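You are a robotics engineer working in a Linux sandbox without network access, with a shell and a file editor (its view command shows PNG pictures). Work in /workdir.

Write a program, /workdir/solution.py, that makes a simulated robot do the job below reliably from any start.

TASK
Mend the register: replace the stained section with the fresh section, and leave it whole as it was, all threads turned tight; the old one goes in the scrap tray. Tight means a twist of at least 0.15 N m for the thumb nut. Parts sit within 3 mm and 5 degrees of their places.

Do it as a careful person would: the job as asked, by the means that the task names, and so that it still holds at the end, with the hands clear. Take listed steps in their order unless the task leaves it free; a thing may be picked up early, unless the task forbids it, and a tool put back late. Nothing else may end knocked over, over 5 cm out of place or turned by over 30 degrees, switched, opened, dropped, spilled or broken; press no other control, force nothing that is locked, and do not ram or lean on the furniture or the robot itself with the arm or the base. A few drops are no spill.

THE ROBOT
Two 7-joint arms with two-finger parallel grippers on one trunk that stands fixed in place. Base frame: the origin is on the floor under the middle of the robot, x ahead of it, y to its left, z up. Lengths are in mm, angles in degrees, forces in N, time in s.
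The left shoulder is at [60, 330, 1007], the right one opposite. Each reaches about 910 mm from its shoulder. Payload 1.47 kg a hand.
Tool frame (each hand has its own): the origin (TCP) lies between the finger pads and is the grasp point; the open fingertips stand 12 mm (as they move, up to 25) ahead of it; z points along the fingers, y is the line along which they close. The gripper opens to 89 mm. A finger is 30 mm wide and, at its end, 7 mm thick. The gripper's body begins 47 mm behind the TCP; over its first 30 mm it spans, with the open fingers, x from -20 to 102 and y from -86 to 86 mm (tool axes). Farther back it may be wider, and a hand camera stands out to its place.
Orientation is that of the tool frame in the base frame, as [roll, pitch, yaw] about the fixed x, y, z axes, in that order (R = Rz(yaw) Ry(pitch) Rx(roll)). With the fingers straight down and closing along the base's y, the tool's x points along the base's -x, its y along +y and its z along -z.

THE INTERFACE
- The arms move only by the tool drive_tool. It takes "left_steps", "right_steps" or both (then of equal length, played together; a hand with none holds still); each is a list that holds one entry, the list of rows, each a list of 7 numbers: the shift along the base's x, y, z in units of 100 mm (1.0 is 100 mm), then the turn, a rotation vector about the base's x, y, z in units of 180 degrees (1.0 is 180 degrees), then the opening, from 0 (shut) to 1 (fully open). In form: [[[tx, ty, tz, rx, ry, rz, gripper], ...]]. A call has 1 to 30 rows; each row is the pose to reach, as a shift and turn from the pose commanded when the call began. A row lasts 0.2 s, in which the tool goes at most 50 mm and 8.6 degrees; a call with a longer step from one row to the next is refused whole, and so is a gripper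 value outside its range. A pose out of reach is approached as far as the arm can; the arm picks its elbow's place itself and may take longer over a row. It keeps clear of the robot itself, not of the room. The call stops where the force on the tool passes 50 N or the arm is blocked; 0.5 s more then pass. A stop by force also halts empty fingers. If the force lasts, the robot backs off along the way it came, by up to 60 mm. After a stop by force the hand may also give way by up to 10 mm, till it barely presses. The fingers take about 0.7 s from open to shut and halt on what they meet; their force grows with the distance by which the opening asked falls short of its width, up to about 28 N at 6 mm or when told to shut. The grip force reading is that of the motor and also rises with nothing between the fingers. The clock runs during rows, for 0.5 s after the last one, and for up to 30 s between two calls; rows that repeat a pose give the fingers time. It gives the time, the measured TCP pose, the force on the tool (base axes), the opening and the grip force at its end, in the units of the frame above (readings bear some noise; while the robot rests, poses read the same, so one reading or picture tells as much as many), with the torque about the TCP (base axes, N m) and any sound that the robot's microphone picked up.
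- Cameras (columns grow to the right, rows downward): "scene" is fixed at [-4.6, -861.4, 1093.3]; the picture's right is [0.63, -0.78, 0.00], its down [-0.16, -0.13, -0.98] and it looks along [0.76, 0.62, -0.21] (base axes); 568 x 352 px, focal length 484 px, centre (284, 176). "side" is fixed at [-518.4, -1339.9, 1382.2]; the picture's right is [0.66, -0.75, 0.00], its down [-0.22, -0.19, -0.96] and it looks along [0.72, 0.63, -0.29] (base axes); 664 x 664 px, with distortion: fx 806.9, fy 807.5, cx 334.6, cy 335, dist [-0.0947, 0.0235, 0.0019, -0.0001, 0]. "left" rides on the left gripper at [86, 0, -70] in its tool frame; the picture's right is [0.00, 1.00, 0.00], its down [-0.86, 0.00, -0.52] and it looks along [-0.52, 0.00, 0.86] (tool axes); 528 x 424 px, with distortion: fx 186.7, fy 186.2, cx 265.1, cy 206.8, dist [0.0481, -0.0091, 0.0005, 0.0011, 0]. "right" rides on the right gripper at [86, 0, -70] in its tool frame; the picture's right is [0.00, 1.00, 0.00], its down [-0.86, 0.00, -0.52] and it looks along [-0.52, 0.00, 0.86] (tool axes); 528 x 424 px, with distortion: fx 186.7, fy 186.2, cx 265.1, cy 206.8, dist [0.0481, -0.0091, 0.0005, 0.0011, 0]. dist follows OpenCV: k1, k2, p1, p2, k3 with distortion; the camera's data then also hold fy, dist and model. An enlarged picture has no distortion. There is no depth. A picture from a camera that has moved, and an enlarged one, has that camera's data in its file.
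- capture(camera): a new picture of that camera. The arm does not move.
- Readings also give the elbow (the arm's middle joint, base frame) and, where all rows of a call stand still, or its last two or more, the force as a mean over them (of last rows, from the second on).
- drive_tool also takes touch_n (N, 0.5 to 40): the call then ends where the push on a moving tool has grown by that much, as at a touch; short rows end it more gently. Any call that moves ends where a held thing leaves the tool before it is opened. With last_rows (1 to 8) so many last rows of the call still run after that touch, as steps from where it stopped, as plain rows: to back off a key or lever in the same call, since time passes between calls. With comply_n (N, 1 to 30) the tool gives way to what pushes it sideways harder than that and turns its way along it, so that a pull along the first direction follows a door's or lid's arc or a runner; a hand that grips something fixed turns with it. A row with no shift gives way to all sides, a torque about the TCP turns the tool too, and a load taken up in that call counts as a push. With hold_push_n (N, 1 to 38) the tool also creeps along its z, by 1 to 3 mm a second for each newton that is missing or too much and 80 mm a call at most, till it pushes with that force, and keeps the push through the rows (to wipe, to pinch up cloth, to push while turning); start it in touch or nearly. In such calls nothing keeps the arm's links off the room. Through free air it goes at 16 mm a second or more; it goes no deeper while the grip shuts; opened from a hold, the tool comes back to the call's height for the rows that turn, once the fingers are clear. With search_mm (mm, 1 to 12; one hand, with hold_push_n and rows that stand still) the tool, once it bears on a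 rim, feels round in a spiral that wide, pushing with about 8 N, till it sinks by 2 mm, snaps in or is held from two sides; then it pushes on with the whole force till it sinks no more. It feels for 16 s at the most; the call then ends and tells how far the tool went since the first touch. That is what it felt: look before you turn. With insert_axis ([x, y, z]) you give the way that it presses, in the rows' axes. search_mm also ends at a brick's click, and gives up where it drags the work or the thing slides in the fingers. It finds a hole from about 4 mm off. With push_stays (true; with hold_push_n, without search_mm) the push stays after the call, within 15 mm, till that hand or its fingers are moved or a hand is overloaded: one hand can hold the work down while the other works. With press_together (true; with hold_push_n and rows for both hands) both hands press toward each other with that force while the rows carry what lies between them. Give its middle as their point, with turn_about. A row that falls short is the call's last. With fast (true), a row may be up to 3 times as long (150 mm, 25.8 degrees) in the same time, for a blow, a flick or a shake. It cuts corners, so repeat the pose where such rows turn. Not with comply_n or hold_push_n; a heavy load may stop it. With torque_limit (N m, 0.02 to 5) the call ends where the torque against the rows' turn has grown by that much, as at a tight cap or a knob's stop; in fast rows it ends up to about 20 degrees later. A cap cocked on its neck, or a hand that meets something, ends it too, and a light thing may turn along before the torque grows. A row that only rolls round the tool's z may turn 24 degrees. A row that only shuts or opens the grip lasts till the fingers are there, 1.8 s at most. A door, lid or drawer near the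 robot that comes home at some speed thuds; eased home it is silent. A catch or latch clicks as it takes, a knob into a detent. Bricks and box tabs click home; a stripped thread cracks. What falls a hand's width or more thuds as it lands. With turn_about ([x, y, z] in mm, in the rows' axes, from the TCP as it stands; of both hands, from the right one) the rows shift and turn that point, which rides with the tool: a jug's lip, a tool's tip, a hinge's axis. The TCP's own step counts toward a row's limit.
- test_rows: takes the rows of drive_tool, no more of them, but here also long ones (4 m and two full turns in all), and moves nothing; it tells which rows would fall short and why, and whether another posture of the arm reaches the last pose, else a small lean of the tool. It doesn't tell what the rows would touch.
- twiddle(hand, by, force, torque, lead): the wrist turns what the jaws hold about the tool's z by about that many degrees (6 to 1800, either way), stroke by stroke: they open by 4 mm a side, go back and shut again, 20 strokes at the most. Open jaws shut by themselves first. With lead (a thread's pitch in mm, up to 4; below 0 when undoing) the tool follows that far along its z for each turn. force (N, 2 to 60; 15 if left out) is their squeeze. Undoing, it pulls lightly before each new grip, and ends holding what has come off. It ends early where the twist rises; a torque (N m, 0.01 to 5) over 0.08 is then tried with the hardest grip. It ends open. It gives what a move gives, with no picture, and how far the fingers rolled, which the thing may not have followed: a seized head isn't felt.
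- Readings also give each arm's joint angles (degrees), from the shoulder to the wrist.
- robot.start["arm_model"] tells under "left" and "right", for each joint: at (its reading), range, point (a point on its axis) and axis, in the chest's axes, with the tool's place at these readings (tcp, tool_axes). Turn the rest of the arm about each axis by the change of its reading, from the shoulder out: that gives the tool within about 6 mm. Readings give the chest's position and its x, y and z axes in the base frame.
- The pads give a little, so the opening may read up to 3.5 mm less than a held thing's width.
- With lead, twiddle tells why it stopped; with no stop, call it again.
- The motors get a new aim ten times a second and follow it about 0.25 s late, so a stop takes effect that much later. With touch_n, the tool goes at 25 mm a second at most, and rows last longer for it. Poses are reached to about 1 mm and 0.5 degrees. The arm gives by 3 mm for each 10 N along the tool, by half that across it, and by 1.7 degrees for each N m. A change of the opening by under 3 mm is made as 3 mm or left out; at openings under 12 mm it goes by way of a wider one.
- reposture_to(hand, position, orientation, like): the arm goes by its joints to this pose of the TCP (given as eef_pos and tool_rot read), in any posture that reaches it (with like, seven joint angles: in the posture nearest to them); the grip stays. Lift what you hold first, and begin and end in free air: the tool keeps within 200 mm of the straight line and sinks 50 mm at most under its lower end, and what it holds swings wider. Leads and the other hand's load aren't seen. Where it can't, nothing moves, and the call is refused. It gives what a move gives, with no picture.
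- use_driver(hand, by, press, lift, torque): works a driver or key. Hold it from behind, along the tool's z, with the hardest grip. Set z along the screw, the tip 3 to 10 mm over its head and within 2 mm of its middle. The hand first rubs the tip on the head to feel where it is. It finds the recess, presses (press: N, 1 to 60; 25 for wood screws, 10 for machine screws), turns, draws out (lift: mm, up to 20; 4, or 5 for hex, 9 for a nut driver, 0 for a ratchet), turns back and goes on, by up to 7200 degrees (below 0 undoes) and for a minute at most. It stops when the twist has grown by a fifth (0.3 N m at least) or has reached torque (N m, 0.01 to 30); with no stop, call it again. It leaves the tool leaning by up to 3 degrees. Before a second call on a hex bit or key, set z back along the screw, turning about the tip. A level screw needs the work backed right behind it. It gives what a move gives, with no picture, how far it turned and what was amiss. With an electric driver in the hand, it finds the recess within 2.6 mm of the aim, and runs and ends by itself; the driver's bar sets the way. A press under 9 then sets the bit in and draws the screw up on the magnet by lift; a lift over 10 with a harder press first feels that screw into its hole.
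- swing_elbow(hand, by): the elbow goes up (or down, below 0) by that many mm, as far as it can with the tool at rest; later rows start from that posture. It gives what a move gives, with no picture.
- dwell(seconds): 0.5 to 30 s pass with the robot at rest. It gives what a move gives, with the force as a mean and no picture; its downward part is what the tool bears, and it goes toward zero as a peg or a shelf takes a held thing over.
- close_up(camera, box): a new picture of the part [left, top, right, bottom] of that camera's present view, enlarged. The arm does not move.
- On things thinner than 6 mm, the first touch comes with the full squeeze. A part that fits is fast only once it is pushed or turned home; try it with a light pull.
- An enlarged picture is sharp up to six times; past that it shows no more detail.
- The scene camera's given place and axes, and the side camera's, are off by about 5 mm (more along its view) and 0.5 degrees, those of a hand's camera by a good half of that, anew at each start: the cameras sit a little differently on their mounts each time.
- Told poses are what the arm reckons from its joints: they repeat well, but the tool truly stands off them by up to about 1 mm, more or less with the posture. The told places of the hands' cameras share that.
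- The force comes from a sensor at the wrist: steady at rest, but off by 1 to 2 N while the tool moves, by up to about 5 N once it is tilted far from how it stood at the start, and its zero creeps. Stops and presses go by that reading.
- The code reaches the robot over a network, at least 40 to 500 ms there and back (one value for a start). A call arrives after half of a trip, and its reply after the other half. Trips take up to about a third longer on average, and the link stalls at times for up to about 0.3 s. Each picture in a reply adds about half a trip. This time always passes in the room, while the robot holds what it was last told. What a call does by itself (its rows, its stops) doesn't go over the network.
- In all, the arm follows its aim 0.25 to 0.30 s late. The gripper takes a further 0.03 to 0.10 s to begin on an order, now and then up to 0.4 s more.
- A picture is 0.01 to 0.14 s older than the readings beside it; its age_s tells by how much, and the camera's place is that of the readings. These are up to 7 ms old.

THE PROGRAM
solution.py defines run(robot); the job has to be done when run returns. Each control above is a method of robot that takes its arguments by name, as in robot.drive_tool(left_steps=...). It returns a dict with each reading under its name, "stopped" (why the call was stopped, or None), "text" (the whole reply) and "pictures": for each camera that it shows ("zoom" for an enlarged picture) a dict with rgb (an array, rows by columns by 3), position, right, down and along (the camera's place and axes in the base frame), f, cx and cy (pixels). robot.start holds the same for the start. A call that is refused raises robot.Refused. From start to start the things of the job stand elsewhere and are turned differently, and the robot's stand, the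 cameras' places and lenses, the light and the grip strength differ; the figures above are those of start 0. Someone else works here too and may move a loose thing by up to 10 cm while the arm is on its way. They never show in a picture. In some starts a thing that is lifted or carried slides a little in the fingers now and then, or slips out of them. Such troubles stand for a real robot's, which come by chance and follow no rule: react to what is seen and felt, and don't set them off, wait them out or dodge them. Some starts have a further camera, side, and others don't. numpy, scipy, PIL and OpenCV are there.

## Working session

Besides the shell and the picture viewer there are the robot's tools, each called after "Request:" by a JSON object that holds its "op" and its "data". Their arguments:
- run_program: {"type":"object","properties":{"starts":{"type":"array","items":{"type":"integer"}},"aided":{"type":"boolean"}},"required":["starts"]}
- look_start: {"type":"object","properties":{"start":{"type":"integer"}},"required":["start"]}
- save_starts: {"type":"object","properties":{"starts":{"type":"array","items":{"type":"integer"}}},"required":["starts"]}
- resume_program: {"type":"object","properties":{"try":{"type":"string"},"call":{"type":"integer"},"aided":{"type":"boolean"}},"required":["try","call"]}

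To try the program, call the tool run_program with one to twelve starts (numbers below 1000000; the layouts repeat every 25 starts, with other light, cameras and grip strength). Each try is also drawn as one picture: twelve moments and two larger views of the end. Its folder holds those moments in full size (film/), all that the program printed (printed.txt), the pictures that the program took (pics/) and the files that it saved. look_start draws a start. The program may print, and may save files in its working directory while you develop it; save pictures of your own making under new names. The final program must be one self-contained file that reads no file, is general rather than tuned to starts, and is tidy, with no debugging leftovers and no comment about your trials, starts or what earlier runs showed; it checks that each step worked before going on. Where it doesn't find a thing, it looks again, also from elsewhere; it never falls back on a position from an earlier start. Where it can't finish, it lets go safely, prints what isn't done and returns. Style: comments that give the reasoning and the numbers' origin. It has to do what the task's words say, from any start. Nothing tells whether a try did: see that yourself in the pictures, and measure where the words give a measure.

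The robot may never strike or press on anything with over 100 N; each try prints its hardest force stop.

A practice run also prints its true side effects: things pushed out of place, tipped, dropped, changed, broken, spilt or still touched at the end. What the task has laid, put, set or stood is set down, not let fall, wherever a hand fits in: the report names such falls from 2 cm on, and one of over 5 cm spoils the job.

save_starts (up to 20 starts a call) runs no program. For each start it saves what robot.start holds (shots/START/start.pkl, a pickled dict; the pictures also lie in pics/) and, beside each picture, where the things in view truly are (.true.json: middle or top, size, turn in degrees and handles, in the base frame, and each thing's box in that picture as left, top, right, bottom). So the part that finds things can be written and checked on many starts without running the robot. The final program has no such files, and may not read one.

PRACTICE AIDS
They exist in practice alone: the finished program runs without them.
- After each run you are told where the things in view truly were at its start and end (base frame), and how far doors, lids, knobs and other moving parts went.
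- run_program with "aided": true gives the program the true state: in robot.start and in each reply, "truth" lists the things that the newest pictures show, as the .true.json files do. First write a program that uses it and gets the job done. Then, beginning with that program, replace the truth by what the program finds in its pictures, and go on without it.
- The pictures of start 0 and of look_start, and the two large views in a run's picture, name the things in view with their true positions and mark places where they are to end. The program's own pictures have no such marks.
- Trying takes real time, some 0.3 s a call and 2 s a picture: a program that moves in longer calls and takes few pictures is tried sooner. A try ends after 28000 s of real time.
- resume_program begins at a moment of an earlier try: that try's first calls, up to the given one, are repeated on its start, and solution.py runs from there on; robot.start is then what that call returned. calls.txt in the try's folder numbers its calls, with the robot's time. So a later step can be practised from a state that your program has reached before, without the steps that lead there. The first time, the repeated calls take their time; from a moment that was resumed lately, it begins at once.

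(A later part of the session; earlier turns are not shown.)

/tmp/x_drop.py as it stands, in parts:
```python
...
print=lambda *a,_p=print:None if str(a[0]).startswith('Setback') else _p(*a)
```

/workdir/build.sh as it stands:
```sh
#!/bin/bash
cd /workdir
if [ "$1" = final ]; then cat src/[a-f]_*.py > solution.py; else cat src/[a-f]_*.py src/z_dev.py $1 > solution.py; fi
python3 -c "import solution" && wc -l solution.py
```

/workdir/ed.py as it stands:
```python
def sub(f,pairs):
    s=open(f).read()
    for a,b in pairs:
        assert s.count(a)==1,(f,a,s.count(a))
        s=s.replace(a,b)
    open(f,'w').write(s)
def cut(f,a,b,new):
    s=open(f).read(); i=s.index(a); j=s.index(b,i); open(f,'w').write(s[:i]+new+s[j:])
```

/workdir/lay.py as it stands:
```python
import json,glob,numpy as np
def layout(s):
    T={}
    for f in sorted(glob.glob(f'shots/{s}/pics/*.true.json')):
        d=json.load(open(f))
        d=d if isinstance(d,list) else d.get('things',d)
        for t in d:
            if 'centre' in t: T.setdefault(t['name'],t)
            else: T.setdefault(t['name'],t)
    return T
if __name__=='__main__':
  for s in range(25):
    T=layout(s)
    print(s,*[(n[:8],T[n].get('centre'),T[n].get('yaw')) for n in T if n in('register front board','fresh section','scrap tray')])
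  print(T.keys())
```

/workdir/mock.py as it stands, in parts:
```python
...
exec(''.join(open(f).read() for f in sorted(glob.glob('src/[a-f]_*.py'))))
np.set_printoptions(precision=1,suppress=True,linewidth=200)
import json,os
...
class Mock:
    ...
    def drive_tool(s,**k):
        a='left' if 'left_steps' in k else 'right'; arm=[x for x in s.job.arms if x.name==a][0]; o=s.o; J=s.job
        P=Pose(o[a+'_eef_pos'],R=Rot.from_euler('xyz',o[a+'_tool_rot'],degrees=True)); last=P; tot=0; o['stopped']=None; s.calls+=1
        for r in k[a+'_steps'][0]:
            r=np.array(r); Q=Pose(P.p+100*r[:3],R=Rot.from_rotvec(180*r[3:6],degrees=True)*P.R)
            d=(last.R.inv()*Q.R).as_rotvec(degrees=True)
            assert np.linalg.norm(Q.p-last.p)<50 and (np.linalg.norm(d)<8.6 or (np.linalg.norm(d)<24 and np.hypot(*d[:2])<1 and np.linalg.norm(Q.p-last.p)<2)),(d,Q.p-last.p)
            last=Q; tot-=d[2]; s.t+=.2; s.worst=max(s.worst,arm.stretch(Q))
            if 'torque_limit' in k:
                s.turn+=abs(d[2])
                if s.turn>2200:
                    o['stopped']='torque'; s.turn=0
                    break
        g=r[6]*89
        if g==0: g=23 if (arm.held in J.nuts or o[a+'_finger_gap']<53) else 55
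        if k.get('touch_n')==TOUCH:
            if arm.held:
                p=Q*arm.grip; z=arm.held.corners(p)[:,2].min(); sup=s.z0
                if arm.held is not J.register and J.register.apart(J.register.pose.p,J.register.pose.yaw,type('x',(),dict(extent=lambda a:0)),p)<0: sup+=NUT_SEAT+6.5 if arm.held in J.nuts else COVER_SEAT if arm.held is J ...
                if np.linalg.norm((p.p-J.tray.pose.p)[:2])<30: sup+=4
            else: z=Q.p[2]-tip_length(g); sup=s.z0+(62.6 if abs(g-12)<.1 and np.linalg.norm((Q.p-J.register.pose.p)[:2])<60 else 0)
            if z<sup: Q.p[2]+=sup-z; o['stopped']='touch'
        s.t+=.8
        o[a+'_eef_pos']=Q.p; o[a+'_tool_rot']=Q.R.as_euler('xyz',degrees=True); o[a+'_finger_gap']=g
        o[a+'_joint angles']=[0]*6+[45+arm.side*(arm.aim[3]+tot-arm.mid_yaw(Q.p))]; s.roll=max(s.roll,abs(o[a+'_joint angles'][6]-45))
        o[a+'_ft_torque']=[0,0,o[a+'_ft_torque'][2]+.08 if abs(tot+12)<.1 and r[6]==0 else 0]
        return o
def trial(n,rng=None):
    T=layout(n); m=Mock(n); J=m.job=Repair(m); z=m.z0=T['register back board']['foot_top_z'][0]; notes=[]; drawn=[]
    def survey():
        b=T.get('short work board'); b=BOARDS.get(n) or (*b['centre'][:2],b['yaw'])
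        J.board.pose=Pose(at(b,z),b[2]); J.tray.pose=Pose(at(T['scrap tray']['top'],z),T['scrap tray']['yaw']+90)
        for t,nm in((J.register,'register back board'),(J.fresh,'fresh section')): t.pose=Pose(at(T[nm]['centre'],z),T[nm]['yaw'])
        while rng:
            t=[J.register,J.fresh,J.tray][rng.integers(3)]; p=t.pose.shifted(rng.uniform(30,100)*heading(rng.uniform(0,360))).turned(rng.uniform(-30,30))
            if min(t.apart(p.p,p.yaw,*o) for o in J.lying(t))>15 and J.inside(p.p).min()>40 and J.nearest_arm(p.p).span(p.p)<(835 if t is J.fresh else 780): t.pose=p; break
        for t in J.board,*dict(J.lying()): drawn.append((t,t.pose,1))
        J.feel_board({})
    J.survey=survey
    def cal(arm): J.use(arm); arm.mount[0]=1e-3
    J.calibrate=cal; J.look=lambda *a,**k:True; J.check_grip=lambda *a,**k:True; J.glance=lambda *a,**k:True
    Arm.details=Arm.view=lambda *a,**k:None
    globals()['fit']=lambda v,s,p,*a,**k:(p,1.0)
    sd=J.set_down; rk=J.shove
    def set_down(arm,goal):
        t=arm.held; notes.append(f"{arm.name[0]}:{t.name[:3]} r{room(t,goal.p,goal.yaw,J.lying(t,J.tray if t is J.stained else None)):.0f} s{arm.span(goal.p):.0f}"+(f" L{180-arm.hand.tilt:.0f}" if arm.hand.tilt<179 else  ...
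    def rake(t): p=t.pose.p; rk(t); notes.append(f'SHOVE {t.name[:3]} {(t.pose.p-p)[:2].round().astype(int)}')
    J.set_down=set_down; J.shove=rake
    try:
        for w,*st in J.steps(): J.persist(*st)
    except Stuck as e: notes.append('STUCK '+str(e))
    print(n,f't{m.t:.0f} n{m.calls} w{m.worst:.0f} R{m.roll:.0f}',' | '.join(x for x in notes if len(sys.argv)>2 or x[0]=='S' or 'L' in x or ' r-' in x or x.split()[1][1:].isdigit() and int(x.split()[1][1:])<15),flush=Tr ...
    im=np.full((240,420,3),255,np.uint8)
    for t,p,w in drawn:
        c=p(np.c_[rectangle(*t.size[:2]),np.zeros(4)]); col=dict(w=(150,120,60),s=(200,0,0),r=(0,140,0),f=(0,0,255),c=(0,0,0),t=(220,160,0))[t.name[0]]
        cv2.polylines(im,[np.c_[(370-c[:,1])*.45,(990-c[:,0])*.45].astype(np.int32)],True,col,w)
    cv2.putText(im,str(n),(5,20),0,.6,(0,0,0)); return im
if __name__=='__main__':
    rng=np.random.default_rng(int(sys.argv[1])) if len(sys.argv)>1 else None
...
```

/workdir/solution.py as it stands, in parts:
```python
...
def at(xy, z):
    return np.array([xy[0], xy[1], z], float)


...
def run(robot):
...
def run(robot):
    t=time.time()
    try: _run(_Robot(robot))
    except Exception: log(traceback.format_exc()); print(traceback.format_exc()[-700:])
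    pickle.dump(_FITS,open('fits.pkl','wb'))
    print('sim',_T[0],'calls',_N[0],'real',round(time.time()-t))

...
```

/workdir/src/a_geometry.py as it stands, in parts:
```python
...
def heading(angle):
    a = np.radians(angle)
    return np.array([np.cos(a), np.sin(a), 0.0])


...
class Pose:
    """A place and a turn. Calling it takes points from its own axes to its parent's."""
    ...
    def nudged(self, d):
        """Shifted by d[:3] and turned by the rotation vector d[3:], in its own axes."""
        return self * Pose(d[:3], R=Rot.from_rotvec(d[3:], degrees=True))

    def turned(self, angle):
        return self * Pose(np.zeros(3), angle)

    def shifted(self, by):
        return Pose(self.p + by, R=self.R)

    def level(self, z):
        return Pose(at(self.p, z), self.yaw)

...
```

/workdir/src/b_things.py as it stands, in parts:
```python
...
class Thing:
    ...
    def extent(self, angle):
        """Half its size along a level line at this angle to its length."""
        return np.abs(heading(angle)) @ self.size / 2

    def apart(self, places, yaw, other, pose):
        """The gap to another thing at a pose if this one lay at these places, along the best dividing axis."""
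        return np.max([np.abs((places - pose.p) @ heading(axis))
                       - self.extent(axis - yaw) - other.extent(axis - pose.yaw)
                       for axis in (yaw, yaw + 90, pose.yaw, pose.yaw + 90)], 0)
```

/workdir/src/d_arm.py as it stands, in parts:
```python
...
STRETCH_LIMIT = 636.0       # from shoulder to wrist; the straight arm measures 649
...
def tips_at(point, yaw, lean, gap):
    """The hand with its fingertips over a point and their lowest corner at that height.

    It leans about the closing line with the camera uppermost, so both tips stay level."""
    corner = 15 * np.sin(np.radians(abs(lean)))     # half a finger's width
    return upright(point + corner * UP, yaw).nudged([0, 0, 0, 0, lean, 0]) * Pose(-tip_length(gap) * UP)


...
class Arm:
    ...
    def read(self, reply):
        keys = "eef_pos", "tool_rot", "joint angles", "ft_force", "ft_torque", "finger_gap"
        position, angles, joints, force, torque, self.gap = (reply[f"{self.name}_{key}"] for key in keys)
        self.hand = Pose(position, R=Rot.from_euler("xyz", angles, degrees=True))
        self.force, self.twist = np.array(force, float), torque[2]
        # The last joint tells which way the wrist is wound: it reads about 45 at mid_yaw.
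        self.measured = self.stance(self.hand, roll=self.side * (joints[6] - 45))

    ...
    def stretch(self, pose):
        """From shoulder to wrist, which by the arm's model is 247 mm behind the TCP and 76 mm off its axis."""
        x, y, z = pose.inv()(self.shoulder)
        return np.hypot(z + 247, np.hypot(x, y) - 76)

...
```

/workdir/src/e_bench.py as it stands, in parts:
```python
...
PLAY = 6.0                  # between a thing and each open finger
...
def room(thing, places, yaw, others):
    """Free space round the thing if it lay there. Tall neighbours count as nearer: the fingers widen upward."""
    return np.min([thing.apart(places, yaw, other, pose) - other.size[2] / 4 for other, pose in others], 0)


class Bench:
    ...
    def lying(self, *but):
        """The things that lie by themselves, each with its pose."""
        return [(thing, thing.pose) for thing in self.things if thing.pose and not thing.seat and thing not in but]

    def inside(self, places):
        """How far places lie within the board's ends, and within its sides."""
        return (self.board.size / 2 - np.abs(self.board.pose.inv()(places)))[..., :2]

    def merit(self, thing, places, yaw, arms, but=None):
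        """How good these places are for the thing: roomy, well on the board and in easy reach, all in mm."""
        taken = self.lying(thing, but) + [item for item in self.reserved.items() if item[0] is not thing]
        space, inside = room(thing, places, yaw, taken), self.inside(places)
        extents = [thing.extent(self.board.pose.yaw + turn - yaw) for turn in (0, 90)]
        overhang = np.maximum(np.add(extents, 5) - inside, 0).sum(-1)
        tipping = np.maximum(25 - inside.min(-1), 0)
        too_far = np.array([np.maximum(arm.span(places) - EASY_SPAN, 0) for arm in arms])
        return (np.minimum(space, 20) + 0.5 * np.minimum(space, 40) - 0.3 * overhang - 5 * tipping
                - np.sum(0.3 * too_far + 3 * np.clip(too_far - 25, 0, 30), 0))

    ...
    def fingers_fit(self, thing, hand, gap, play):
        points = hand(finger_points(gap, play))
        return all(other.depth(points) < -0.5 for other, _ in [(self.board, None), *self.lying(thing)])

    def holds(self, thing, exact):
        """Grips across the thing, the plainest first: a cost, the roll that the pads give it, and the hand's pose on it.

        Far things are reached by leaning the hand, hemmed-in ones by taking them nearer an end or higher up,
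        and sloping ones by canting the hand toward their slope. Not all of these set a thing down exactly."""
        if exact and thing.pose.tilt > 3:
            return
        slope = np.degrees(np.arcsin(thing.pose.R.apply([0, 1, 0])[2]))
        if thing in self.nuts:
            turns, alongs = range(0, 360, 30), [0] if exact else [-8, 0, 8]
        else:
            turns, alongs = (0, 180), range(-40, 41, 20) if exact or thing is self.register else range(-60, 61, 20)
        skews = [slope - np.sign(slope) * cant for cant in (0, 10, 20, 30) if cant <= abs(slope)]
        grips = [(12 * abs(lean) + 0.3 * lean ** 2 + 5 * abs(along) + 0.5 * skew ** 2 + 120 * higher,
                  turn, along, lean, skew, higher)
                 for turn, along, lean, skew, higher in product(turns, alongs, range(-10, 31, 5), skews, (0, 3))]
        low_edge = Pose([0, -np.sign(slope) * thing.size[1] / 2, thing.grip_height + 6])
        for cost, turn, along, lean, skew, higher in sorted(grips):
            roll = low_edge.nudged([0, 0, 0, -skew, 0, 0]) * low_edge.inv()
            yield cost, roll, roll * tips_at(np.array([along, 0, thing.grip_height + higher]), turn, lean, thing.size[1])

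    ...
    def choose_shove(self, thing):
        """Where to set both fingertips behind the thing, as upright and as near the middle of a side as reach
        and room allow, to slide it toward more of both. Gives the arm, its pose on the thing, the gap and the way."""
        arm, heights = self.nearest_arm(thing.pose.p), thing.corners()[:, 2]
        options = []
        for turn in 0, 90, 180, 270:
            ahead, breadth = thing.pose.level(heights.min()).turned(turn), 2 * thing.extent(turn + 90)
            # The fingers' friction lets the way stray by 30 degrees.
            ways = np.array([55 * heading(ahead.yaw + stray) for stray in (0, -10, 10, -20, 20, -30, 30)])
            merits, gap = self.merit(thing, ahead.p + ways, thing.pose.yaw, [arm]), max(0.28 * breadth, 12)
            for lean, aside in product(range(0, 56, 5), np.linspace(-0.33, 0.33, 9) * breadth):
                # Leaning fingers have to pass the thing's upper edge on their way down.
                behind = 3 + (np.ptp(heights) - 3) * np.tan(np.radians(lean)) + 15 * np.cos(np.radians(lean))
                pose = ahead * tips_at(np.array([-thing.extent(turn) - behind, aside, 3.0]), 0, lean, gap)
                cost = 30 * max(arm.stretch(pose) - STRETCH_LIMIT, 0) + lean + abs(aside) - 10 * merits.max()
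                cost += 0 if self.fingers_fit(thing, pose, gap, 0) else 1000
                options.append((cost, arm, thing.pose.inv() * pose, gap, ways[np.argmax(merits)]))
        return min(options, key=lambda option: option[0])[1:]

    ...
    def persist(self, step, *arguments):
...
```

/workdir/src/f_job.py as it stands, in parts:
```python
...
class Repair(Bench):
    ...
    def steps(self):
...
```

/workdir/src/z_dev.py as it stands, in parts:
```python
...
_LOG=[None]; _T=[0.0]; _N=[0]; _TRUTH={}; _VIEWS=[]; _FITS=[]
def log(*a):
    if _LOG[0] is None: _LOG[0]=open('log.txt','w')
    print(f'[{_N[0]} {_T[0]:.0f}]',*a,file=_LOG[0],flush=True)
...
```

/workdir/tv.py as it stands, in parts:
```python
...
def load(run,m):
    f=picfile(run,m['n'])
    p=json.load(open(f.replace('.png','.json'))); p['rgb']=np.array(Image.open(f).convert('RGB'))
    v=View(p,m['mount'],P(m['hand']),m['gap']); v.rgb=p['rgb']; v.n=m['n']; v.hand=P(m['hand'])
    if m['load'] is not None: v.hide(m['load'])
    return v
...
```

Request:
{"op": "run_program", "data": {"starts": [5,1,7,12,18,6], "aided": true}}

```text
start 5: the program crashed; ended at 0 s after 0 calls; force stops 0; side effects: none; picture: runs/016_start5/film.png
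truly, at the start (base frame, mm): register back board middle [629.0, -17.0, 778.0], turned -115.0 degrees; blue section middle [629.0, -18.0, 760.0], turned -115.0 degrees; pink section middle [629.0, -18.0, 769.0], turned -115.0 degrees; yellow section middle [629.0, -18.0, 778.0], turned -115.0 degrees; fresh section middle [829.0, 64.0, 752.0], turned -102.0 degrees; register front board middle [629.0, -17.0, 795.0], turned -115.0 degrees; thumb nut middle [667.0, 26.0, 805.0], turned -115.0 degrees; thumb nut middle [619.0, -74.0, 805.0], turned -115.0 degrees; stained section middle [629.0, -18.0, 787.0], turned -115.0 degrees; scrap tray top [700.0, -228.0, 751.0], turned -60.0 degrees
truly, at the end (base frame, mm): register back board middle [629.0, -17.0, 778.0], turned -115.0 degrees; blue section middle [629.0, -18.0, 760.0], turned -115.0 degrees; pink section middle [629.0, -18.0, 769.0], turned -115.0 degrees; yellow section middle [629.0, -18.0, 778.0], turned -115.0 degrees; fresh section middle [829.0, 64.0, 752.0], turned -102.0 degrees; register front board middle [629.0, -17.0, 795.0], turned -115.0 degrees; thumb nut middle [667.0, 26.0, 805.0], turned -115.0 degrees; thumb nut middle [619.0, -74.0, 805.0], turned -115.0 degrees; stained section middle [629.0, -18.0, 787.0], turned -115.0 degrees; scrap tray top [700.0, -228.0, 751.0], turned -60.0 degrees
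Traceback (most recent call last):
  File "solution.py", line 1540, in run
    try: _run(_Robot(robot))
         ~~~~^^^^^^^^^^^^^^^
  File "solution.py", line 1584, in _run
    _left[0]=2; J.persist(*st)
                ~~~~~~~~~^^^^^
  File "solution.py", line 1529, in _persist
    log('STEP',step.__name__,*[getattr(x,'name',x) for x in a])
    ~~~^^^^^^^^^^^^^^^^^^^^^^^^^^^^^^^^^^^^^^^^^^^^^^^^^^^^^^^^
  File "solution.py", line 1478, in log
    print(f'[{_N[0]} {_T[0]:.0f}]',*a,file=_LOG[0],flush=True)
    ~~~~~^^^^^^^^^^^^^^^^^^^^^^^^^^^^^^^^^^^^^^^^^^^^^^^^^^^^^
TypeError: <lambda>() got an unexpected keyword argument 'file'

During handling of the above exception, another exception occurred:

Traceback (most recent call last):
  File "solution.py", line 1541, in run
    except Exception: log(traceback.format_exc()); print(traceback.format_exc()[-700:])
                      ~~~^^^^^^^^^^^^^^^^^^^^^^^^
  File "solution.py", line 1478, in log
    print(f'[{_N[0]} {_T[0]:.0f}]',*a,file=_LOG[0],flush=True)
    ~~~~~^^^^^^^^^^^^^^^^^^^^^^^^^^^^^^^^^^^^^^^^^^^^^^^^^^^^^
TypeError: <lambda>() got an unexpected keyword argument 'file'

start 1: the program crashed; ended at 0 s after 0 calls; force stops 0; side effects: none; picture: runs/016_start1/film.png
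truly, at the start (base frame, mm): register back board middle [588.0, -6.0, 788.0], turned -75.0 degrees; blue section middle [589.0, -6.0, 769.0], turned -75.0 degrees; pink section middle [589.0, -6.0, 778.0], turned -75.0 degrees; yellow section middle [589.0, -6.0, 787.0], turned -75.0 degrees; fresh section middle [794.0, 160.0, 761.0], turned -42.0 degrees; register front board middle [588.0, -6.0, 804.0], turned -75.0 degrees; thumb nut middle [590.0, 51.0, 814.0], turned -75.0 degrees; thumb nut middle [617.0, -55.0, 814.0], turned -75.0 degrees; stained section middle [589.0, -6.0, 796.0], turned -75.0 degrees; scrap tray top [630.0, -257.0, 761.0], turned -60.0 degrees; scrap tray middle [630.0, -257.0, 769.0], turned -60.0 degrees; short work board middle [681.0, -106.0, 752.0], turned -93.0 degrees
truly, at the end (base frame, mm): register back board middle [588.0, -6.0, 788.0], turned -75.0 degrees; blue section middle [589.0, -6.0, 769.0], turned -75.0 degrees; pink section middle [589.0, -6.0, 778.0], turned -75.0 degrees; yellow section middle [589.0, -6.0, 787.0], turned -75.0 degrees; fresh section middle [794.0, 160.0, 761.0], turned -42.0 degrees; register front board middle [588.0, -6.0, 804.0], turned -75.0 degrees; thumb nut middle [590.0, 51.0, 814.0], turned -75.0 degrees; thumb nut middle [617.0, -55.0, 814.0], turned -75.0 degrees; stained section middle [589.0, -6.0, 796.0], turned -75.0 degrees; scrap tray top [630.0, -257.0, 761.0], turned -60.0 degrees; scrap tray middle [630.0, -257.0, 769.0], turned -60.0 degrees; short work board middle [681.0, -106.0, 752.0], turned -93.0 degrees
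Traceback (most recent call last):
  File "solution.py", line 1540, in run
    try: _run(_Robot(robot))
         ~~~~^^^^^^^^^^^^^^^
  File "solution.py", line 1584, in _run
    _left[0]=2; J.persist(*st)
                ~~~~~~~~~^^^^^
  File "solution.py", line 1529, in _persist
    log('STEP',step.__name__,*[getattr(x,'name',x) for x in a])
    ~~~^^^^^^^^^^^^^^^^^^^^^^^^^^^^^^^^^^^^^^^^^^^^^^^^^^^^^^^^
  File "solution.py", line 1478, in log
    print(f'[{_N[0]} {_T[0]:.0f}]',*a,file=_LOG[0],flush=True)
    ~~~~~^^^^^^^^^^^^^^^^^^^^^^^^^^^^^^^^^^^^^^^^^^^^^^^^^^^^^
TypeError: <lambda>() got an unexpected keyword argument 'file'

During handling of the above exception, another exception occurred:

Traceback (most recent call last):
  File "solution.py", line 1541, in run
    except Exception: log(traceback.format_exc()); print(traceback.format_exc()[-700:])
                      ~~~^^^^^^^^^^^^^^^^^^^^^^^^
  File "solution.py", line 1478, in log
    print(f'[{_N[0]} {_T[0]:.0f}]',*a,file=_LOG[0],flush=True)
    ~~~~~^^^^^^^^^^^^^^^^^^^^^^^^^^^^^^^^^^^^^^^^^^^^^^^^^^^^^
TypeError: <lambda>() got an unexpected keyword argument 'file'

start 7: the program crashed; ended at 0 s after 0 calls; force stops 0; side effects: none; picture: runs/016_start7/film.png
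truly, at the start (base frame, mm): register back board middle [682.0, 119.0, 784.0], turned -70.0 degrees; blue section middle [683.0, 119.0, 766.0], turned -70.0 degrees; pink section middle [683.0, 119.0, 775.0], turned -70.0 degrees; yellow section middle [683.0, 119.0, 784.0], turned -70.0 degrees; fresh section middle [718.0, -44.0, 758.0], turned 166.0 degrees; register front board middle [682.0, 119.0, 801.0], turned -70.0 degrees; thumb nut middle [678.0, 176.0, 810.0], turned -70.0 degrees; thumb nut middle [717.0, 73.0, 810.0], turned -70.0 degrees; stained section middle [683.0, 119.0, 793.0], turned -70.0 degrees; scrap tray top [706.0, -272.0, 757.0], turned -94.0 degrees; short work board middle [674.0, -39.0, 749.0], turned -94.0 degrees; scrap tray middle [706.0, -272.0, 766.0], turned -94.0 degrees
truly, at the end (base frame, mm): register back board middle [682.0, 119.0, 784.0], turned -70.0 degrees; blue section middle [683.0, 119.0, 766.0], turned -70.0 degrees; pink section middle [683.0, 119.0, 775.0], turned -70.0 degrees; yellow section middle [683.0, 119.0, 784.0], turned -70.0 degrees; fresh section middle [718.0, -44.0, 758.0], turned 166.0 degrees; register front board middle [682.0, 119.0, 801.0], turned -70.0 degrees; thumb nut middle [678.0, 176.0, 810.0], turned -70.0 degrees; thumb nut middle [717.0, 73.0, 810.0], turned -70.0 degrees; stained section middle [683.0, 119.0, 793.0], turned -70.0 degrees; scrap tray top [706.0, -272.0, 757.0], turned -94.0 degrees; short work board middle [674.0, -39.0, 749.0], turned -94.0 degrees; scrap tray middle [706.0, -272.0, 766.0], turned -94.0 degrees
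Traceback (most recent call last):
  File "solution.py", line 1540, in run
    try: _run(_Robot(robot))
         ~~~~^^^^^^^^^^^^^^^
  File "solution.py", line 1584, in _run
    _left[0]=2; J.persist(*st)
                ~~~~~~~~~^^^^^
  File "solution.py", line 1529, in _persist
    log('STEP',step.__name__,*[getattr(x,'name',x) for x in a])
    ~~~^^^^^^^^^^^^^^^^^^^^^^^^^^^^^^^^^^^^^^^^^^^^^^^^^^^^^^^^
  File "solution.py", line 1478, in log
    print(f'[{_N[0]} {_T[0]:.0f}]',*a,file=_LOG[0],flush=True)
    ~~~~~^^^^^^^^^^^^^^^^^^^^^^^^^^^^^^^^^^^^^^^^^^^^^^^^^^^^^
TypeError: <lambda>() got an unexpected keyword argument 'file'

During handling of the above exception, another exception occurred:

Traceback (most recent call last):
  File "solution.py", line 1541, in run
    except Exception: log(traceback.format_exc()); print(traceback.format_exc()[-700:])
                      ~~~^^^^^^^^^^^^^^^^^^^^^^^^
  File "solution.py", line 1478, in log
    print(f'[{_N[0]} {_T[0]:.0f}]',*a,file=_LOG[0],flush=True)
    ~~~~~^^^^^^^^^^^^^^^^^^^^^^^^^^^^^^^^^^^^^^^^^^^^^^^^^^^^^
TypeError: <lambda>() got an unexpected keyword argument 'file'

start 12: the program crashed; ended at 0 s after 0 calls; force stops 0; side effects: none; picture: runs/016_start12/film.png
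truly, at the start (base frame, mm): register back board middle [624.0, 3.0, 771.0], turned -73.0 degrees; blue section middle [625.0, 3.0, 753.0], turned -73.0 degrees; pink section middle [625.0, 3.0, 762.0], turned -73.0 degrees; yellow section middle [625.0, 3.0, 771.0], turned -73.0 degrees; fresh section middle [792.0, 152.0, 745.0], turned -148.0 degrees; register front board middle [624.0, 3.0, 788.0], turned -73.0 degrees; thumb nut middle [624.0, 60.0, 798.0], turned -73.0 degrees; thumb nut middle [656.0, -45.0, 798.0], turned -73.0 degrees; stained section middle [625.0, 3.0, 780.0], turned -73.0 degrees; scrap tray top [737.0, -273.0, 744.0], turned -91.0 degrees; short work board middle [691.0, -42.0, 736.0], turned -91.0 degrees
truly, at the end (base frame, mm): register back board middle [624.0, 3.0, 771.0], turned -73.0 degrees; blue section middle [625.0, 3.0, 753.0], turned -73.0 degrees; pink section middle [625.0, 3.0, 762.0], turned -73.0 degrees; yellow section middle [625.0, 3.0, 771.0], turned -73.0 degrees; fresh section middle [792.0, 152.0, 745.0], turned -148.0 degrees; register front board middle [624.0, 3.0, 788.0], turned -73.0 degrees; thumb nut middle [624.0, 60.0, 798.0], turned -73.0 degrees; thumb nut middle [656.0, -45.0, 798.0], turned -73.0 degrees; stained section middle [625.0, 3.0, 780.0], turned -73.0 degrees; scrap tray top [737.0, -273.0, 744.0], turned -91.0 degrees; short work board middle [691.0, -42.0, 736.0], turned -91.0 degrees
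Traceback (most recent call last):
  File "solution.py", line 1540, in run
    try: _run(_Robot(robot))
         ~~~~^^^^^^^^^^^^^^^
  File "solution.py", line 1584, in _run
    _left[0]=2; J.persist(*st)
                ~~~~~~~~~^^^^^
  File "solution.py", line 1529, in _persist
    log('STEP',step.__name__,*[getattr(x,'name',x) for x in a])
    ~~~^^^^^^^^^^^^^^^^^^^^^^^^^^^^^^^^^^^^^^^^^^^^^^^^^^^^^^^^
  File "solution.py", line 1478, in log
    print(f'[{_N[0]} {_T[0]:.0f}]',*a,file=_LOG[0],flush=True)
    ~~~~~^^^^^^^^^^^^^^^^^^^^^^^^^^^^^^^^^^^^^^^^^^^^^^^^^^^^^
TypeError: <lambda>() got an unexpected keyword argument 'file'

During handling of the above exception, another exception occurred:

Traceback (most recent call last):
  File "solution.py", line 1541, in run
    except Exception: log(traceback.format_exc()); print(traceback.format_exc()[-700:])
                      ~~~^^^^^^^^^^^^^^^^^^^^^^^^
  File "solution.py", line 1478, in log
    print(f'[{_N[0]} {_T[0]:.0f}]',*a,file=_LOG[0],flush=True)
    ~~~~~^^^^^^^^^^^^^^^^^^^^^^^^^^^^^^^^^^^^^^^^^^^^^^^^^^^^^
TypeError: <lambda>() got an unexpected keyword argument 'file'

start 18: the program crashed; ended at 0 s after 0 calls; force stops 0; side effects: none; picture: runs/016_start18/film.png
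truly, at the start (base frame, mm): register back board middle [707.0, -46.0, 771.0], turned -137.0 degrees; blue section middle [708.0, -46.0, 752.0], turned -137.0 degrees; pink section middle [708.0, -46.0, 761.0], turned -137.0 degrees; yellow section middle [708.0, -46.0, 770.0], turned -137.0 degrees; fresh section middle [721.0, 161.0, 744.0], turned 82.0 degrees; register front board middle [707.0, -46.0, 788.0], turned -137.0 degrees; thumb nut middle [758.0, -20.0, 797.0], turned -137.0 degrees; thumb nut middle [678.0, -95.0, 797.0], turned -137.0 degrees; stained section middle [708.0, -46.0, 779.0], turned -137.0 degrees; scrap tray top [761.0, -238.0, 744.0], turned -92.0 degrees
truly, at the end (base frame, mm): register back board middle [707.0, -46.0, 771.0], turned -137.0 degrees; blue section middle [708.0, -46.0, 752.0], turned -137.0 degrees; pink section middle [708.0, -46.0, 761.0], turned -137.0 degrees; yellow section middle [708.0, -46.0, 770.0], turned -137.0 degrees; fresh section middle [721.0, 161.0, 744.0], turned 82.0 degrees; register front board middle [707.0, -46.0, 788.0], turned -137.0 degrees; thumb nut middle [758.0, -20.0, 797.0], turned -137.0 degrees; thumb nut middle [678.0, -95.0, 797.0], turned -137.0 degrees; stained section middle [708.0, -46.0, 779.0], turned -137.0 degrees; scrap tray top [761.0, -238.0, 744.0], turned -92.0 degrees
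Traceback (most recent call last):
  File "solution.py", line 1540, in run
    try: _run(_Robot(robot))
         ~~~~^^^^^^^^^^^^^^^
  File "solution.py", line 1584, in _run
    _left[0]=2; J.persist(*st)
                ~~~~~~~~~^^^^^
  File "solution.py", line 1529, in _persist
    log('STEP',step.__name__,*[getattr(x,'name',x) for x in a])
    ~~~^^^^^^^^^^^^^^^^^^^^^^^^^^^^^^^^^^^^^^^^^^^^^^^^^^^^^^^^
  File "solution.py", line 1478, in log
    print(f'[{_N[0]} {_T[0]:.0f}]',*a,file=_LOG[0],flush=True)
    ~~~~~^^^^^^^^^^^^^^^^^^^^^^^^^^^^^^^^^^^^^^^^^^^^^^^^^^^^^
TypeError: <lambda>() got an unexpected keyword argument 'file'

During handling of the above exception, another exception occurred:

Traceback (most recent call last):
  File "solution.py", line 1541, in run
    except Exception: log(traceback.format_exc()); print(traceback.format_exc()[-700:])
                      ~~~^^^^^^^^^^^^^^^^^^^^^^^^
  File "solution.py", line 1478, in log
    print(f'[{_N[0]} {_T[0]:.0f}]',*a,file=_LOG[0],flush=True)
    ~~~~~^^^^^^^^^^^^^^^^^^^^^^^^^^^^^^^^^^^^^^^^^^^^^^^^^^^^^
TypeError: <lambda>() got an unexpected keyword argument 'file'

start 6: the program crashed; ended at 0 s after 0 calls; force stops 0; side effects: none; picture: runs/016_start6/film.png
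truly, at the start (base frame, mm): register back board middle [725.0, 126.0, 782.0], turned -40.0 degrees; blue section middle [725.0, 127.0, 764.0], turned -40.0 degrees; pink section middle [725.0, 127.0, 773.0], turned -40.0 degrees; yellow section middle [725.0, 127.0, 782.0], turned -40.0 degrees; fresh section middle [897.0, 280.0, 756.0], turned -107.0 degrees; register front board middle [725.0, 126.0, 799.0], turned -40.0 degrees; thumb nut middle [693.0, 174.0, 809.0], turned -40.0 degrees; thumb nut middle [777.0, 103.0, 809.0], turned -40.0 degrees; stained section middle [725.0, 127.0, 791.0], turned -40.0 degrees; scrap tray top [692.0, -171.0, 755.0], turned 175.0 degrees; scrap tray middle [692.0, -171.0, 764.0], turned 175.0 degrees
truly, at the end (base frame, mm): register back board middle [725.0, 126.0, 782.0], turned -40.0 degrees; blue section middle [725.0, 127.0, 764.0], turned -40.0 degrees; pink section middle [725.0, 127.0, 773.0], turned -40.0 degrees; yellow section middle [725.0, 127.0, 782.0], turned -40.0 degrees; fresh section middle [897.0, 280.0, 756.0], turned -107.0 degrees; register front board middle [725.0, 126.0, 799.0], turned -40.0 degrees; thumb nut middle [693.0, 174.0, 809.0], turned -40.0 degrees; thumb nut middle [777.0, 103.0, 809.0], turned -40.0 degrees; stained section middle [725.0, 127.0, 791.0], turned -40.0 degrees; scrap tray top [692.0, -171.0, 755.0], turned 175.0 degrees; scrap tray middle [692.0, -171.0, 764.0], turned 175.0 degrees
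Traceback (most recent call last):
  File "solution.py", line 1540, in run
    try: _run(_Robot(robot))
         ~~~~^^^^^^^^^^^^^^^
  File "solution.py", line 1584, in _run
    _left[0]=2; J.persist(*st)
                ~~~~~~~~~^^^^^
  File "solution.py", line 1529, in _persist
    log('STEP',step.__name__,*[getattr(x,'name',x) for x in a])
    ~~~^^^^^^^^^^^^^^^^^^^^^^^^^^^^^^^^^^^^^^^^^^^^^^^^^^^^^^^^
  File "solution.py", line 1478, in log
    print(f'[{_N[0]} {_T[0]:.0f}]',*a,file=_LOG[0],flush=True)
    ~~~~~^^^^^^^^^^^^^^^^^^^^^^^^^^^^^^^^^^^^^^^^^^^^^^^^^^^^^
TypeError: <lambda>() got an unexpected keyword argument 'file'

During handling of the above exception, another exception occurred:

Traceback (most recent call last):
  File "solution.py", line 1541, in run
    except Exception: log(traceback.format_exc()); print(traceback.format_exc()[-700:])
                      ~~~^^^^^^^^^^^^^^^^^^^^^^^^
  File "solution.py", line 1478, in log
    print(f'[{_N[0]} {_T[0]:.0f}]',*a,file=_LOG[0],flush=True)
    ~~~~~^^^^^^^^^^^^^^^^^^^^^^^^^^^^^^^^^^^^^^^^^^^^^^^^^^^^^
TypeError: <lambda>() got an unexpected keyword argument 'file'
```

```bash
cd /workdir && sed -i '/^print=lambda/d' /tmp/x_drop.py && python3 - <<'E'
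from ed import sub
sub('src/z_dev.py',[("    print(f'[{_N[0]} {_T[0]:.0f}]',*a,file=_LOG[0],flush=True)\n","    _print(f'[{_N[0]} {_T[0]:.0f}]',*a,file=_LOG[0],flush=True)\n_print=print\ndef print(*a):\n    if not str(a[0]).startswith('Setback: dropped'): _print(*a)\n"),("[-700:]","[-250:]")])
E
./build.sh /tmp/x_drop.py; cat > /tmp/smoke.py <<'E'
import sys; sys.path.insert(0,'/workdir'); sys.argv=sys.argv[:1]
s=open('/workdir/mock.py').read().split("if __name__")[0]
s=s.replace("np.set_printoptions","exec(open('src/z_dev.py').read().replace(\"'log.txt'\",\"'/tmp/log.txt'\")); exec(open('/tmp/x_drop.py').read())\nnp.set_printoptions",1)
s=s.replace("for w,*st in J.steps(): J.persist(*st)","_J[0]=J; _rng[0]=np.random.default_rng(n)\n        def se(t):\n            t.lost=False; r=J.register\n            if t.apart(t.pose.p,t.pose.yaw,r,r.pose)<0: t.pose=r.pose*Pose([0,30+t.size[1]/2,0])\n            elif t.apart(t.pose.p,t.pose.yaw,J.tray,J.tray.pose)<0: t.pose=(J.tray.pose*Pose([0,60,12])).nudged([0,0,0,-26,0,0])\n        J.search=se\n        for w,*st in J.steps(): _left[0]=2; J.persist(*st)")
exec(s)
for n in 0,3,7: trial(n)
E
python3 /tmp/smoke.py 2>&1 | tail -12 | cut -c1-300; grep -c DROP /tmp/log.txt
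```

```text
1593 solution.py
Setback: the stained section cannot be brought within reach.
Setback: the stained section cannot be brought within reach.
Setback: the stained section cannot be brought within reach.
Setback: the stained section cannot be brought within reach.
Setback: the stained section cannot be brought within reach.
Setback: the stained section cannot be brought within reach.
Traceback (most recent call last):
  File "/tmp/smoke.py", line 6, in <module>
    for n in 0,3,7: trial(n)
                    ~~~~~^^^
  File "<string>", line 72, in trial
TypeError: print() got an unexpected keyword argument 'flush'
4
```

```bash
cd /workdir && sed -i 's/^def print(\*a):/def print(*a,**k):/' src/z_dev.py && grep -A16 "DROP stained" /tmp/log.txt | sed 's/  */ /g' | cut -c1-110
```

```text
[0 0] DROP stained section (-0.0 0.0 73.5 y0.0)
[0 0] MISHAP dropped stained section
[0 0] MISHAP the stained section cannot be brought within reach
[0 0] MISHAP the stained section cannot be brought within reach
[0 0] MISHAP the stained section cannot be brought within reach
[0 0] MISHAP the stained section cannot be brought within reach
[0 0] MISHAP the stained section cannot be brought within reach
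[0 0] MISHAP the stained section cannot be brought within reach
[0 0] MISHAP the stained section cannot be brought within reach
```

```bash
cd /workdir && python3 /tmp/smoke.py 2>&1 | uniq | tail -12 | cut -c1-330
```

```text
Setback: the stained section cannot be brought within reach.
0 t1456 n624 w635 R146 SHOVE fre [-55  -5] | r:fre r40 s671 L15 | SHOVE cov [10 54] | l:cov r4 s701 L25 | SHOVE cov [10 54] | l:cov r4 s701 L25 | SHOVE sta [10 54] | l:sta r-14 s700 L20 | SHOVE sta [ 0 55] | l:sta r-14 s700 L20 | SHOVE sta [ 0 55] | l:sta r-14 s700 L20 | SHOVE sta [ 0 55] | l:sta r-14 s700 L20 | SHOVE sta [ 0 55
Setback: the stained section cannot be brought within reach.
3 t1145 n464 w641 R146 SHOVE cov [28 48] | l:cov r19 s656 L10 | r:sta r69 s737 L10 | SHOVE sta [-10  54] | SHOVE sta [-28  48] | SHOVE sta [ 28 -48] | SHOVE sta [-28  48] | SHOVE sta [ 28 -48] | SHOVE sta [-28  48] | SHOVE sta [ 28 -48] | SHOVE sta [-28  48] | SHOVE sta [ 28 -48] | SHOVE sta [-28  48] | SHOVE sta [ 28 -48] | SHO
Setback: the fingers met something on their way to the thumb nut.
7 t658 n304 w632 R149 r:fre r41 s672 L5 | SHOVE cov [-14 -53] | SHOVE cov [-14 -53] | SHOVE cov [-14 -53] | SHOVE cov [-14 -53] | SHOVE sta [ -5 -55] | SHOVE sta [-23 -50] | r:sta r73 s649 L25 | SHOVE cov [-14 -53] | SHOVE thu [-53  14] | STUCK the fingers met something on their way to the thumb nut
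```

```bash
cd /workdir && python3 - <<'E'
from ed import sub,cut
f='src/e_bench.py'
sub(f,[("            turns, alongs = range(0, 360, 30), [0] if exact else [-8, 0, 8]","            turns, alongs = range(0, 360, 30 if exact else 10), [0] if exact else [-10, 0, 10]"),
("        tipping = np.maximum(25 - inside.min(-1), 0)\n","        unsafe = np.maximum(25 - inside.min(-1), 0) + np.maximum(10 - space, 0)\n"),("5 * tipping","8 * unsafe"),
('''            ways = np.array([55 * heading(ahead.yaw + stray) for stray in (0, -10, 10, -20, 20, -30, 30)])
            merits, gap = self.merit(thing, ahead.p + ways, thing.pose.yaw, [arm]), max(0.28 * breadth, 12)
''','''            ways = [length * heading(ahead.yaw + stray) for length in (55, 90) for stray in (0, -15, 15, -30, 30)]
            merits, gap = np.array([promise(way) for way in ways]), max(0.28 * breadth, 12)
'''),
('''        options = []
        for turn in 0, 90, 180, 270:
            ahead, breadth = thing.pose.level(heights.min()).turned(turn), 2 * thing.extent(turn + 90)
''','''        flat, options = thing.pose.level(heights.min()), []
        holds = [tips_at(np.array([along * thing.size[0], 0, 4]), 0, 0, thing.size[1]) for along in (-0.3, 0, 0.3)]

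        def promise(way):
            free = any(self.fingers_fit(thing, flat.shifted(way) * hold, thing.size[1], PLAY) for hold in holds)
            return self.merit(thing, flat.p + way, flat.yaw, [arm]) + 150 * free - np.linalg.norm(way)

        for turn in 0, 90, 180, 270:
            ahead, breadth = flat.turned(turn), 2 * thing.extent(turn + 90)
'''),
("cost = 30 * max(arm.stretch(pose) - STRETCH_LIMIT, 0) + lean + abs(aside) - 10 * merits.max()","cost = 100 * max(arm.stretch(pose) - STRETCH_LIMIT, 0) + lean + abs(aside) - 10 * merits.max()"),
("else 1000\n","else 5000\n"),
])
E
sed -i 's/t.lost=False; r=J.register/r=J.register\\n            if not t.lost or t.pose.tilt>1: t.lost=False; return\\n            t.lost=False/' /tmp/smoke.py; sed -i 's/abs(g-12)<.1 and np/abs(g-12)<.1 and Q.p[2]>s.z0+60 and np/' mock.py; python3 /tmp/smoke.py 2>&1 | uniq | tail -12 | cut -c1-420; python3 mock.py | grep "SHOVE\|STUCK\| r-\| r[0-9] " | cut -c1-200
```

```text
0 t815 n365 w639 R175 SHOVE fre [-85  31] | l:fre r21 s700 L5 | r:sta r38 s674 L10 | SHOVE fre [45 78] | SHOVE cov [45 78] | SHOVE thu [48 28] | SHOVE thu [48 28] | SHOVE thu [48 28]
3 t1030 n454 w641 R180 SHOVE cov [45 78] | r:sta r69 s737 L10 | SHOVE sta [-14  53] | SHOVE sta [-87  23] | r:sta r106 s543 L14 | r:sta r69 s737 L10 | SHOVE fre [-14  53] | SHOVE fre [-87  23] | SHOVE fre [-14  53] | SHOVE fre [-87  23] | SHOVE cov [45 78] | SHOVE cov [45 78] | SHOVE thu [-87  23] | l:thu r40 s542 L15 | SHOVE thu [-87  23] | l:thu r40 s542 L15 | SHOVE thu [78 45] | SHOVE thu [-87  23] | l:thu r40 s54
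7 t857 n374 w627 R149 r:fre r41 s672 L5 | SHOVE cov [23 87] | SHOVE sta [-23 -87] | r:sta r39 s477 L20 | SHOVE sta [-23 -87] | r:sta r39 s477 L20 | SHOVE thu [-78  45] | l:thu r41 s527 L15 | SHOVE thu [-78  45] | l:thu r41 s527 L15 | SHOVE thu [-78  45] | l:thu r41 s527 L15
0 t612 n257 w636 R160 SHOVE fre [-85  31] | l:fre r21 s700 L5
5 t567 n229 w636 R148 SHOVE fre [-41  37] | SHOVE fre [-67  60] | r:cov r13 s694
2 t602 n255 w636 R160 SHOVE fre [-54  10] | SHOVE fre [-54  10]
6 t593 n247 w636 R148 SHOVE fre [-88 -20] | SHOVE fre [-55   2] | l:thu r11 s699
13 t586 n249 w635 R155 SHOVE fre [-51  20]
21 t569 n241 w636 R148 SHOVE fre [-85 -29]
```

```bash
cd /workdir && python3 - <<'E'
from ed import sub,cut
f='src/e_bench.py'
sub(f,[("            yield cost, roll, roll * tips_at(np.array([along, 0, thing.grip_height + higher]), turn, lean, thing.size[1])",
"            point = at(along * heading(turn), thing.grip_height + higher)\n            yield cost, roll, roll * tips_at(point, turn, lean, thing.size[1])"),
('''            return self.merit(thing, flat.p + way, flat.yaw, [arm]) + 150 * free - np.linalg.norm(way)
''','''            spaces = room(thing, np.linspace(flat.p, flat.p + way, 6), flat.yaw, self.lying(thing))
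            crush = max(min(spaces[0], 0) - spaces.min(), 0)
            return self.merit(thing, flat.p + way, flat.yaw, [arm]) + 150 * free - 30 * crush - np.linalg.norm(way)
''')])
E
python3 /tmp/smoke.py 2>&1 | uniq | tail -12 | cut -c1-300; python3 mock.py | grep "SHOVE\|STUCK\| r-\| r[0-9] " | cut -c1-200; ./build.sh /tmp/x_drop.py; python3 -c "
import solution,pickle
class R:
    start=pickle.load(open('shots/0/start.pkl','rb')); Refused=KeyError
    def drive_tool(s,**k): raise SystemExit('ok')
solution.run(R())"; rm -f log.txt
```

```text
0 t806 n366 w639 R155 SHOVE fre [-85  31] | l:fre r21 s700 L5 | r:sta r38 s674 L10 | SHOVE fre [45 78] | SHOVE cov [45 78]
3 t918 n420 w642 R148 SHOVE cov [45 78] | r:sta r69 s737 L10 | SHOVE sta [ 28 -48] | r:sta r69 s737 L10 | SHOVE sta [ 28 -48] | r:sta r69 s737 L10 | SHOVE fre [ 28 -48] | l:fre r41 s675 L10 | SHOVE fre [-69  57] | SHOVE cov [45 78] | SHOVE cov [45 78]
7 t783 n345 w627 R149 r:fre r41 s672 L5 | SHOVE cov [23 87] | SHOVE sta [-23 -87] | r:sta r39 s477 L20 | SHOVE sta [-23 -87] | r:sta r39 s477 L20
0 t612 n257 w636 R160 SHOVE fre [-85  31] | l:fre r21 s700 L5
5 t567 n229 w636 R148 SHOVE fre [-41  37] | SHOVE fre [-67  60] | r:cov r13 s694
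2 t602 n255 w636 R160 SHOVE fre [-54  10] | SHOVE fre [-54  10]
6 t593 n247 w636 R148 SHOVE fre [-88 -20] | SHOVE fre [-55   2] | l:thu r11 s699
13 t586 n249 w635 R155 SHOVE fre [-51  20]
21 t569 n241 w636 R148 SHOVE fre [-85 -29]
1602 solution.pyok
```

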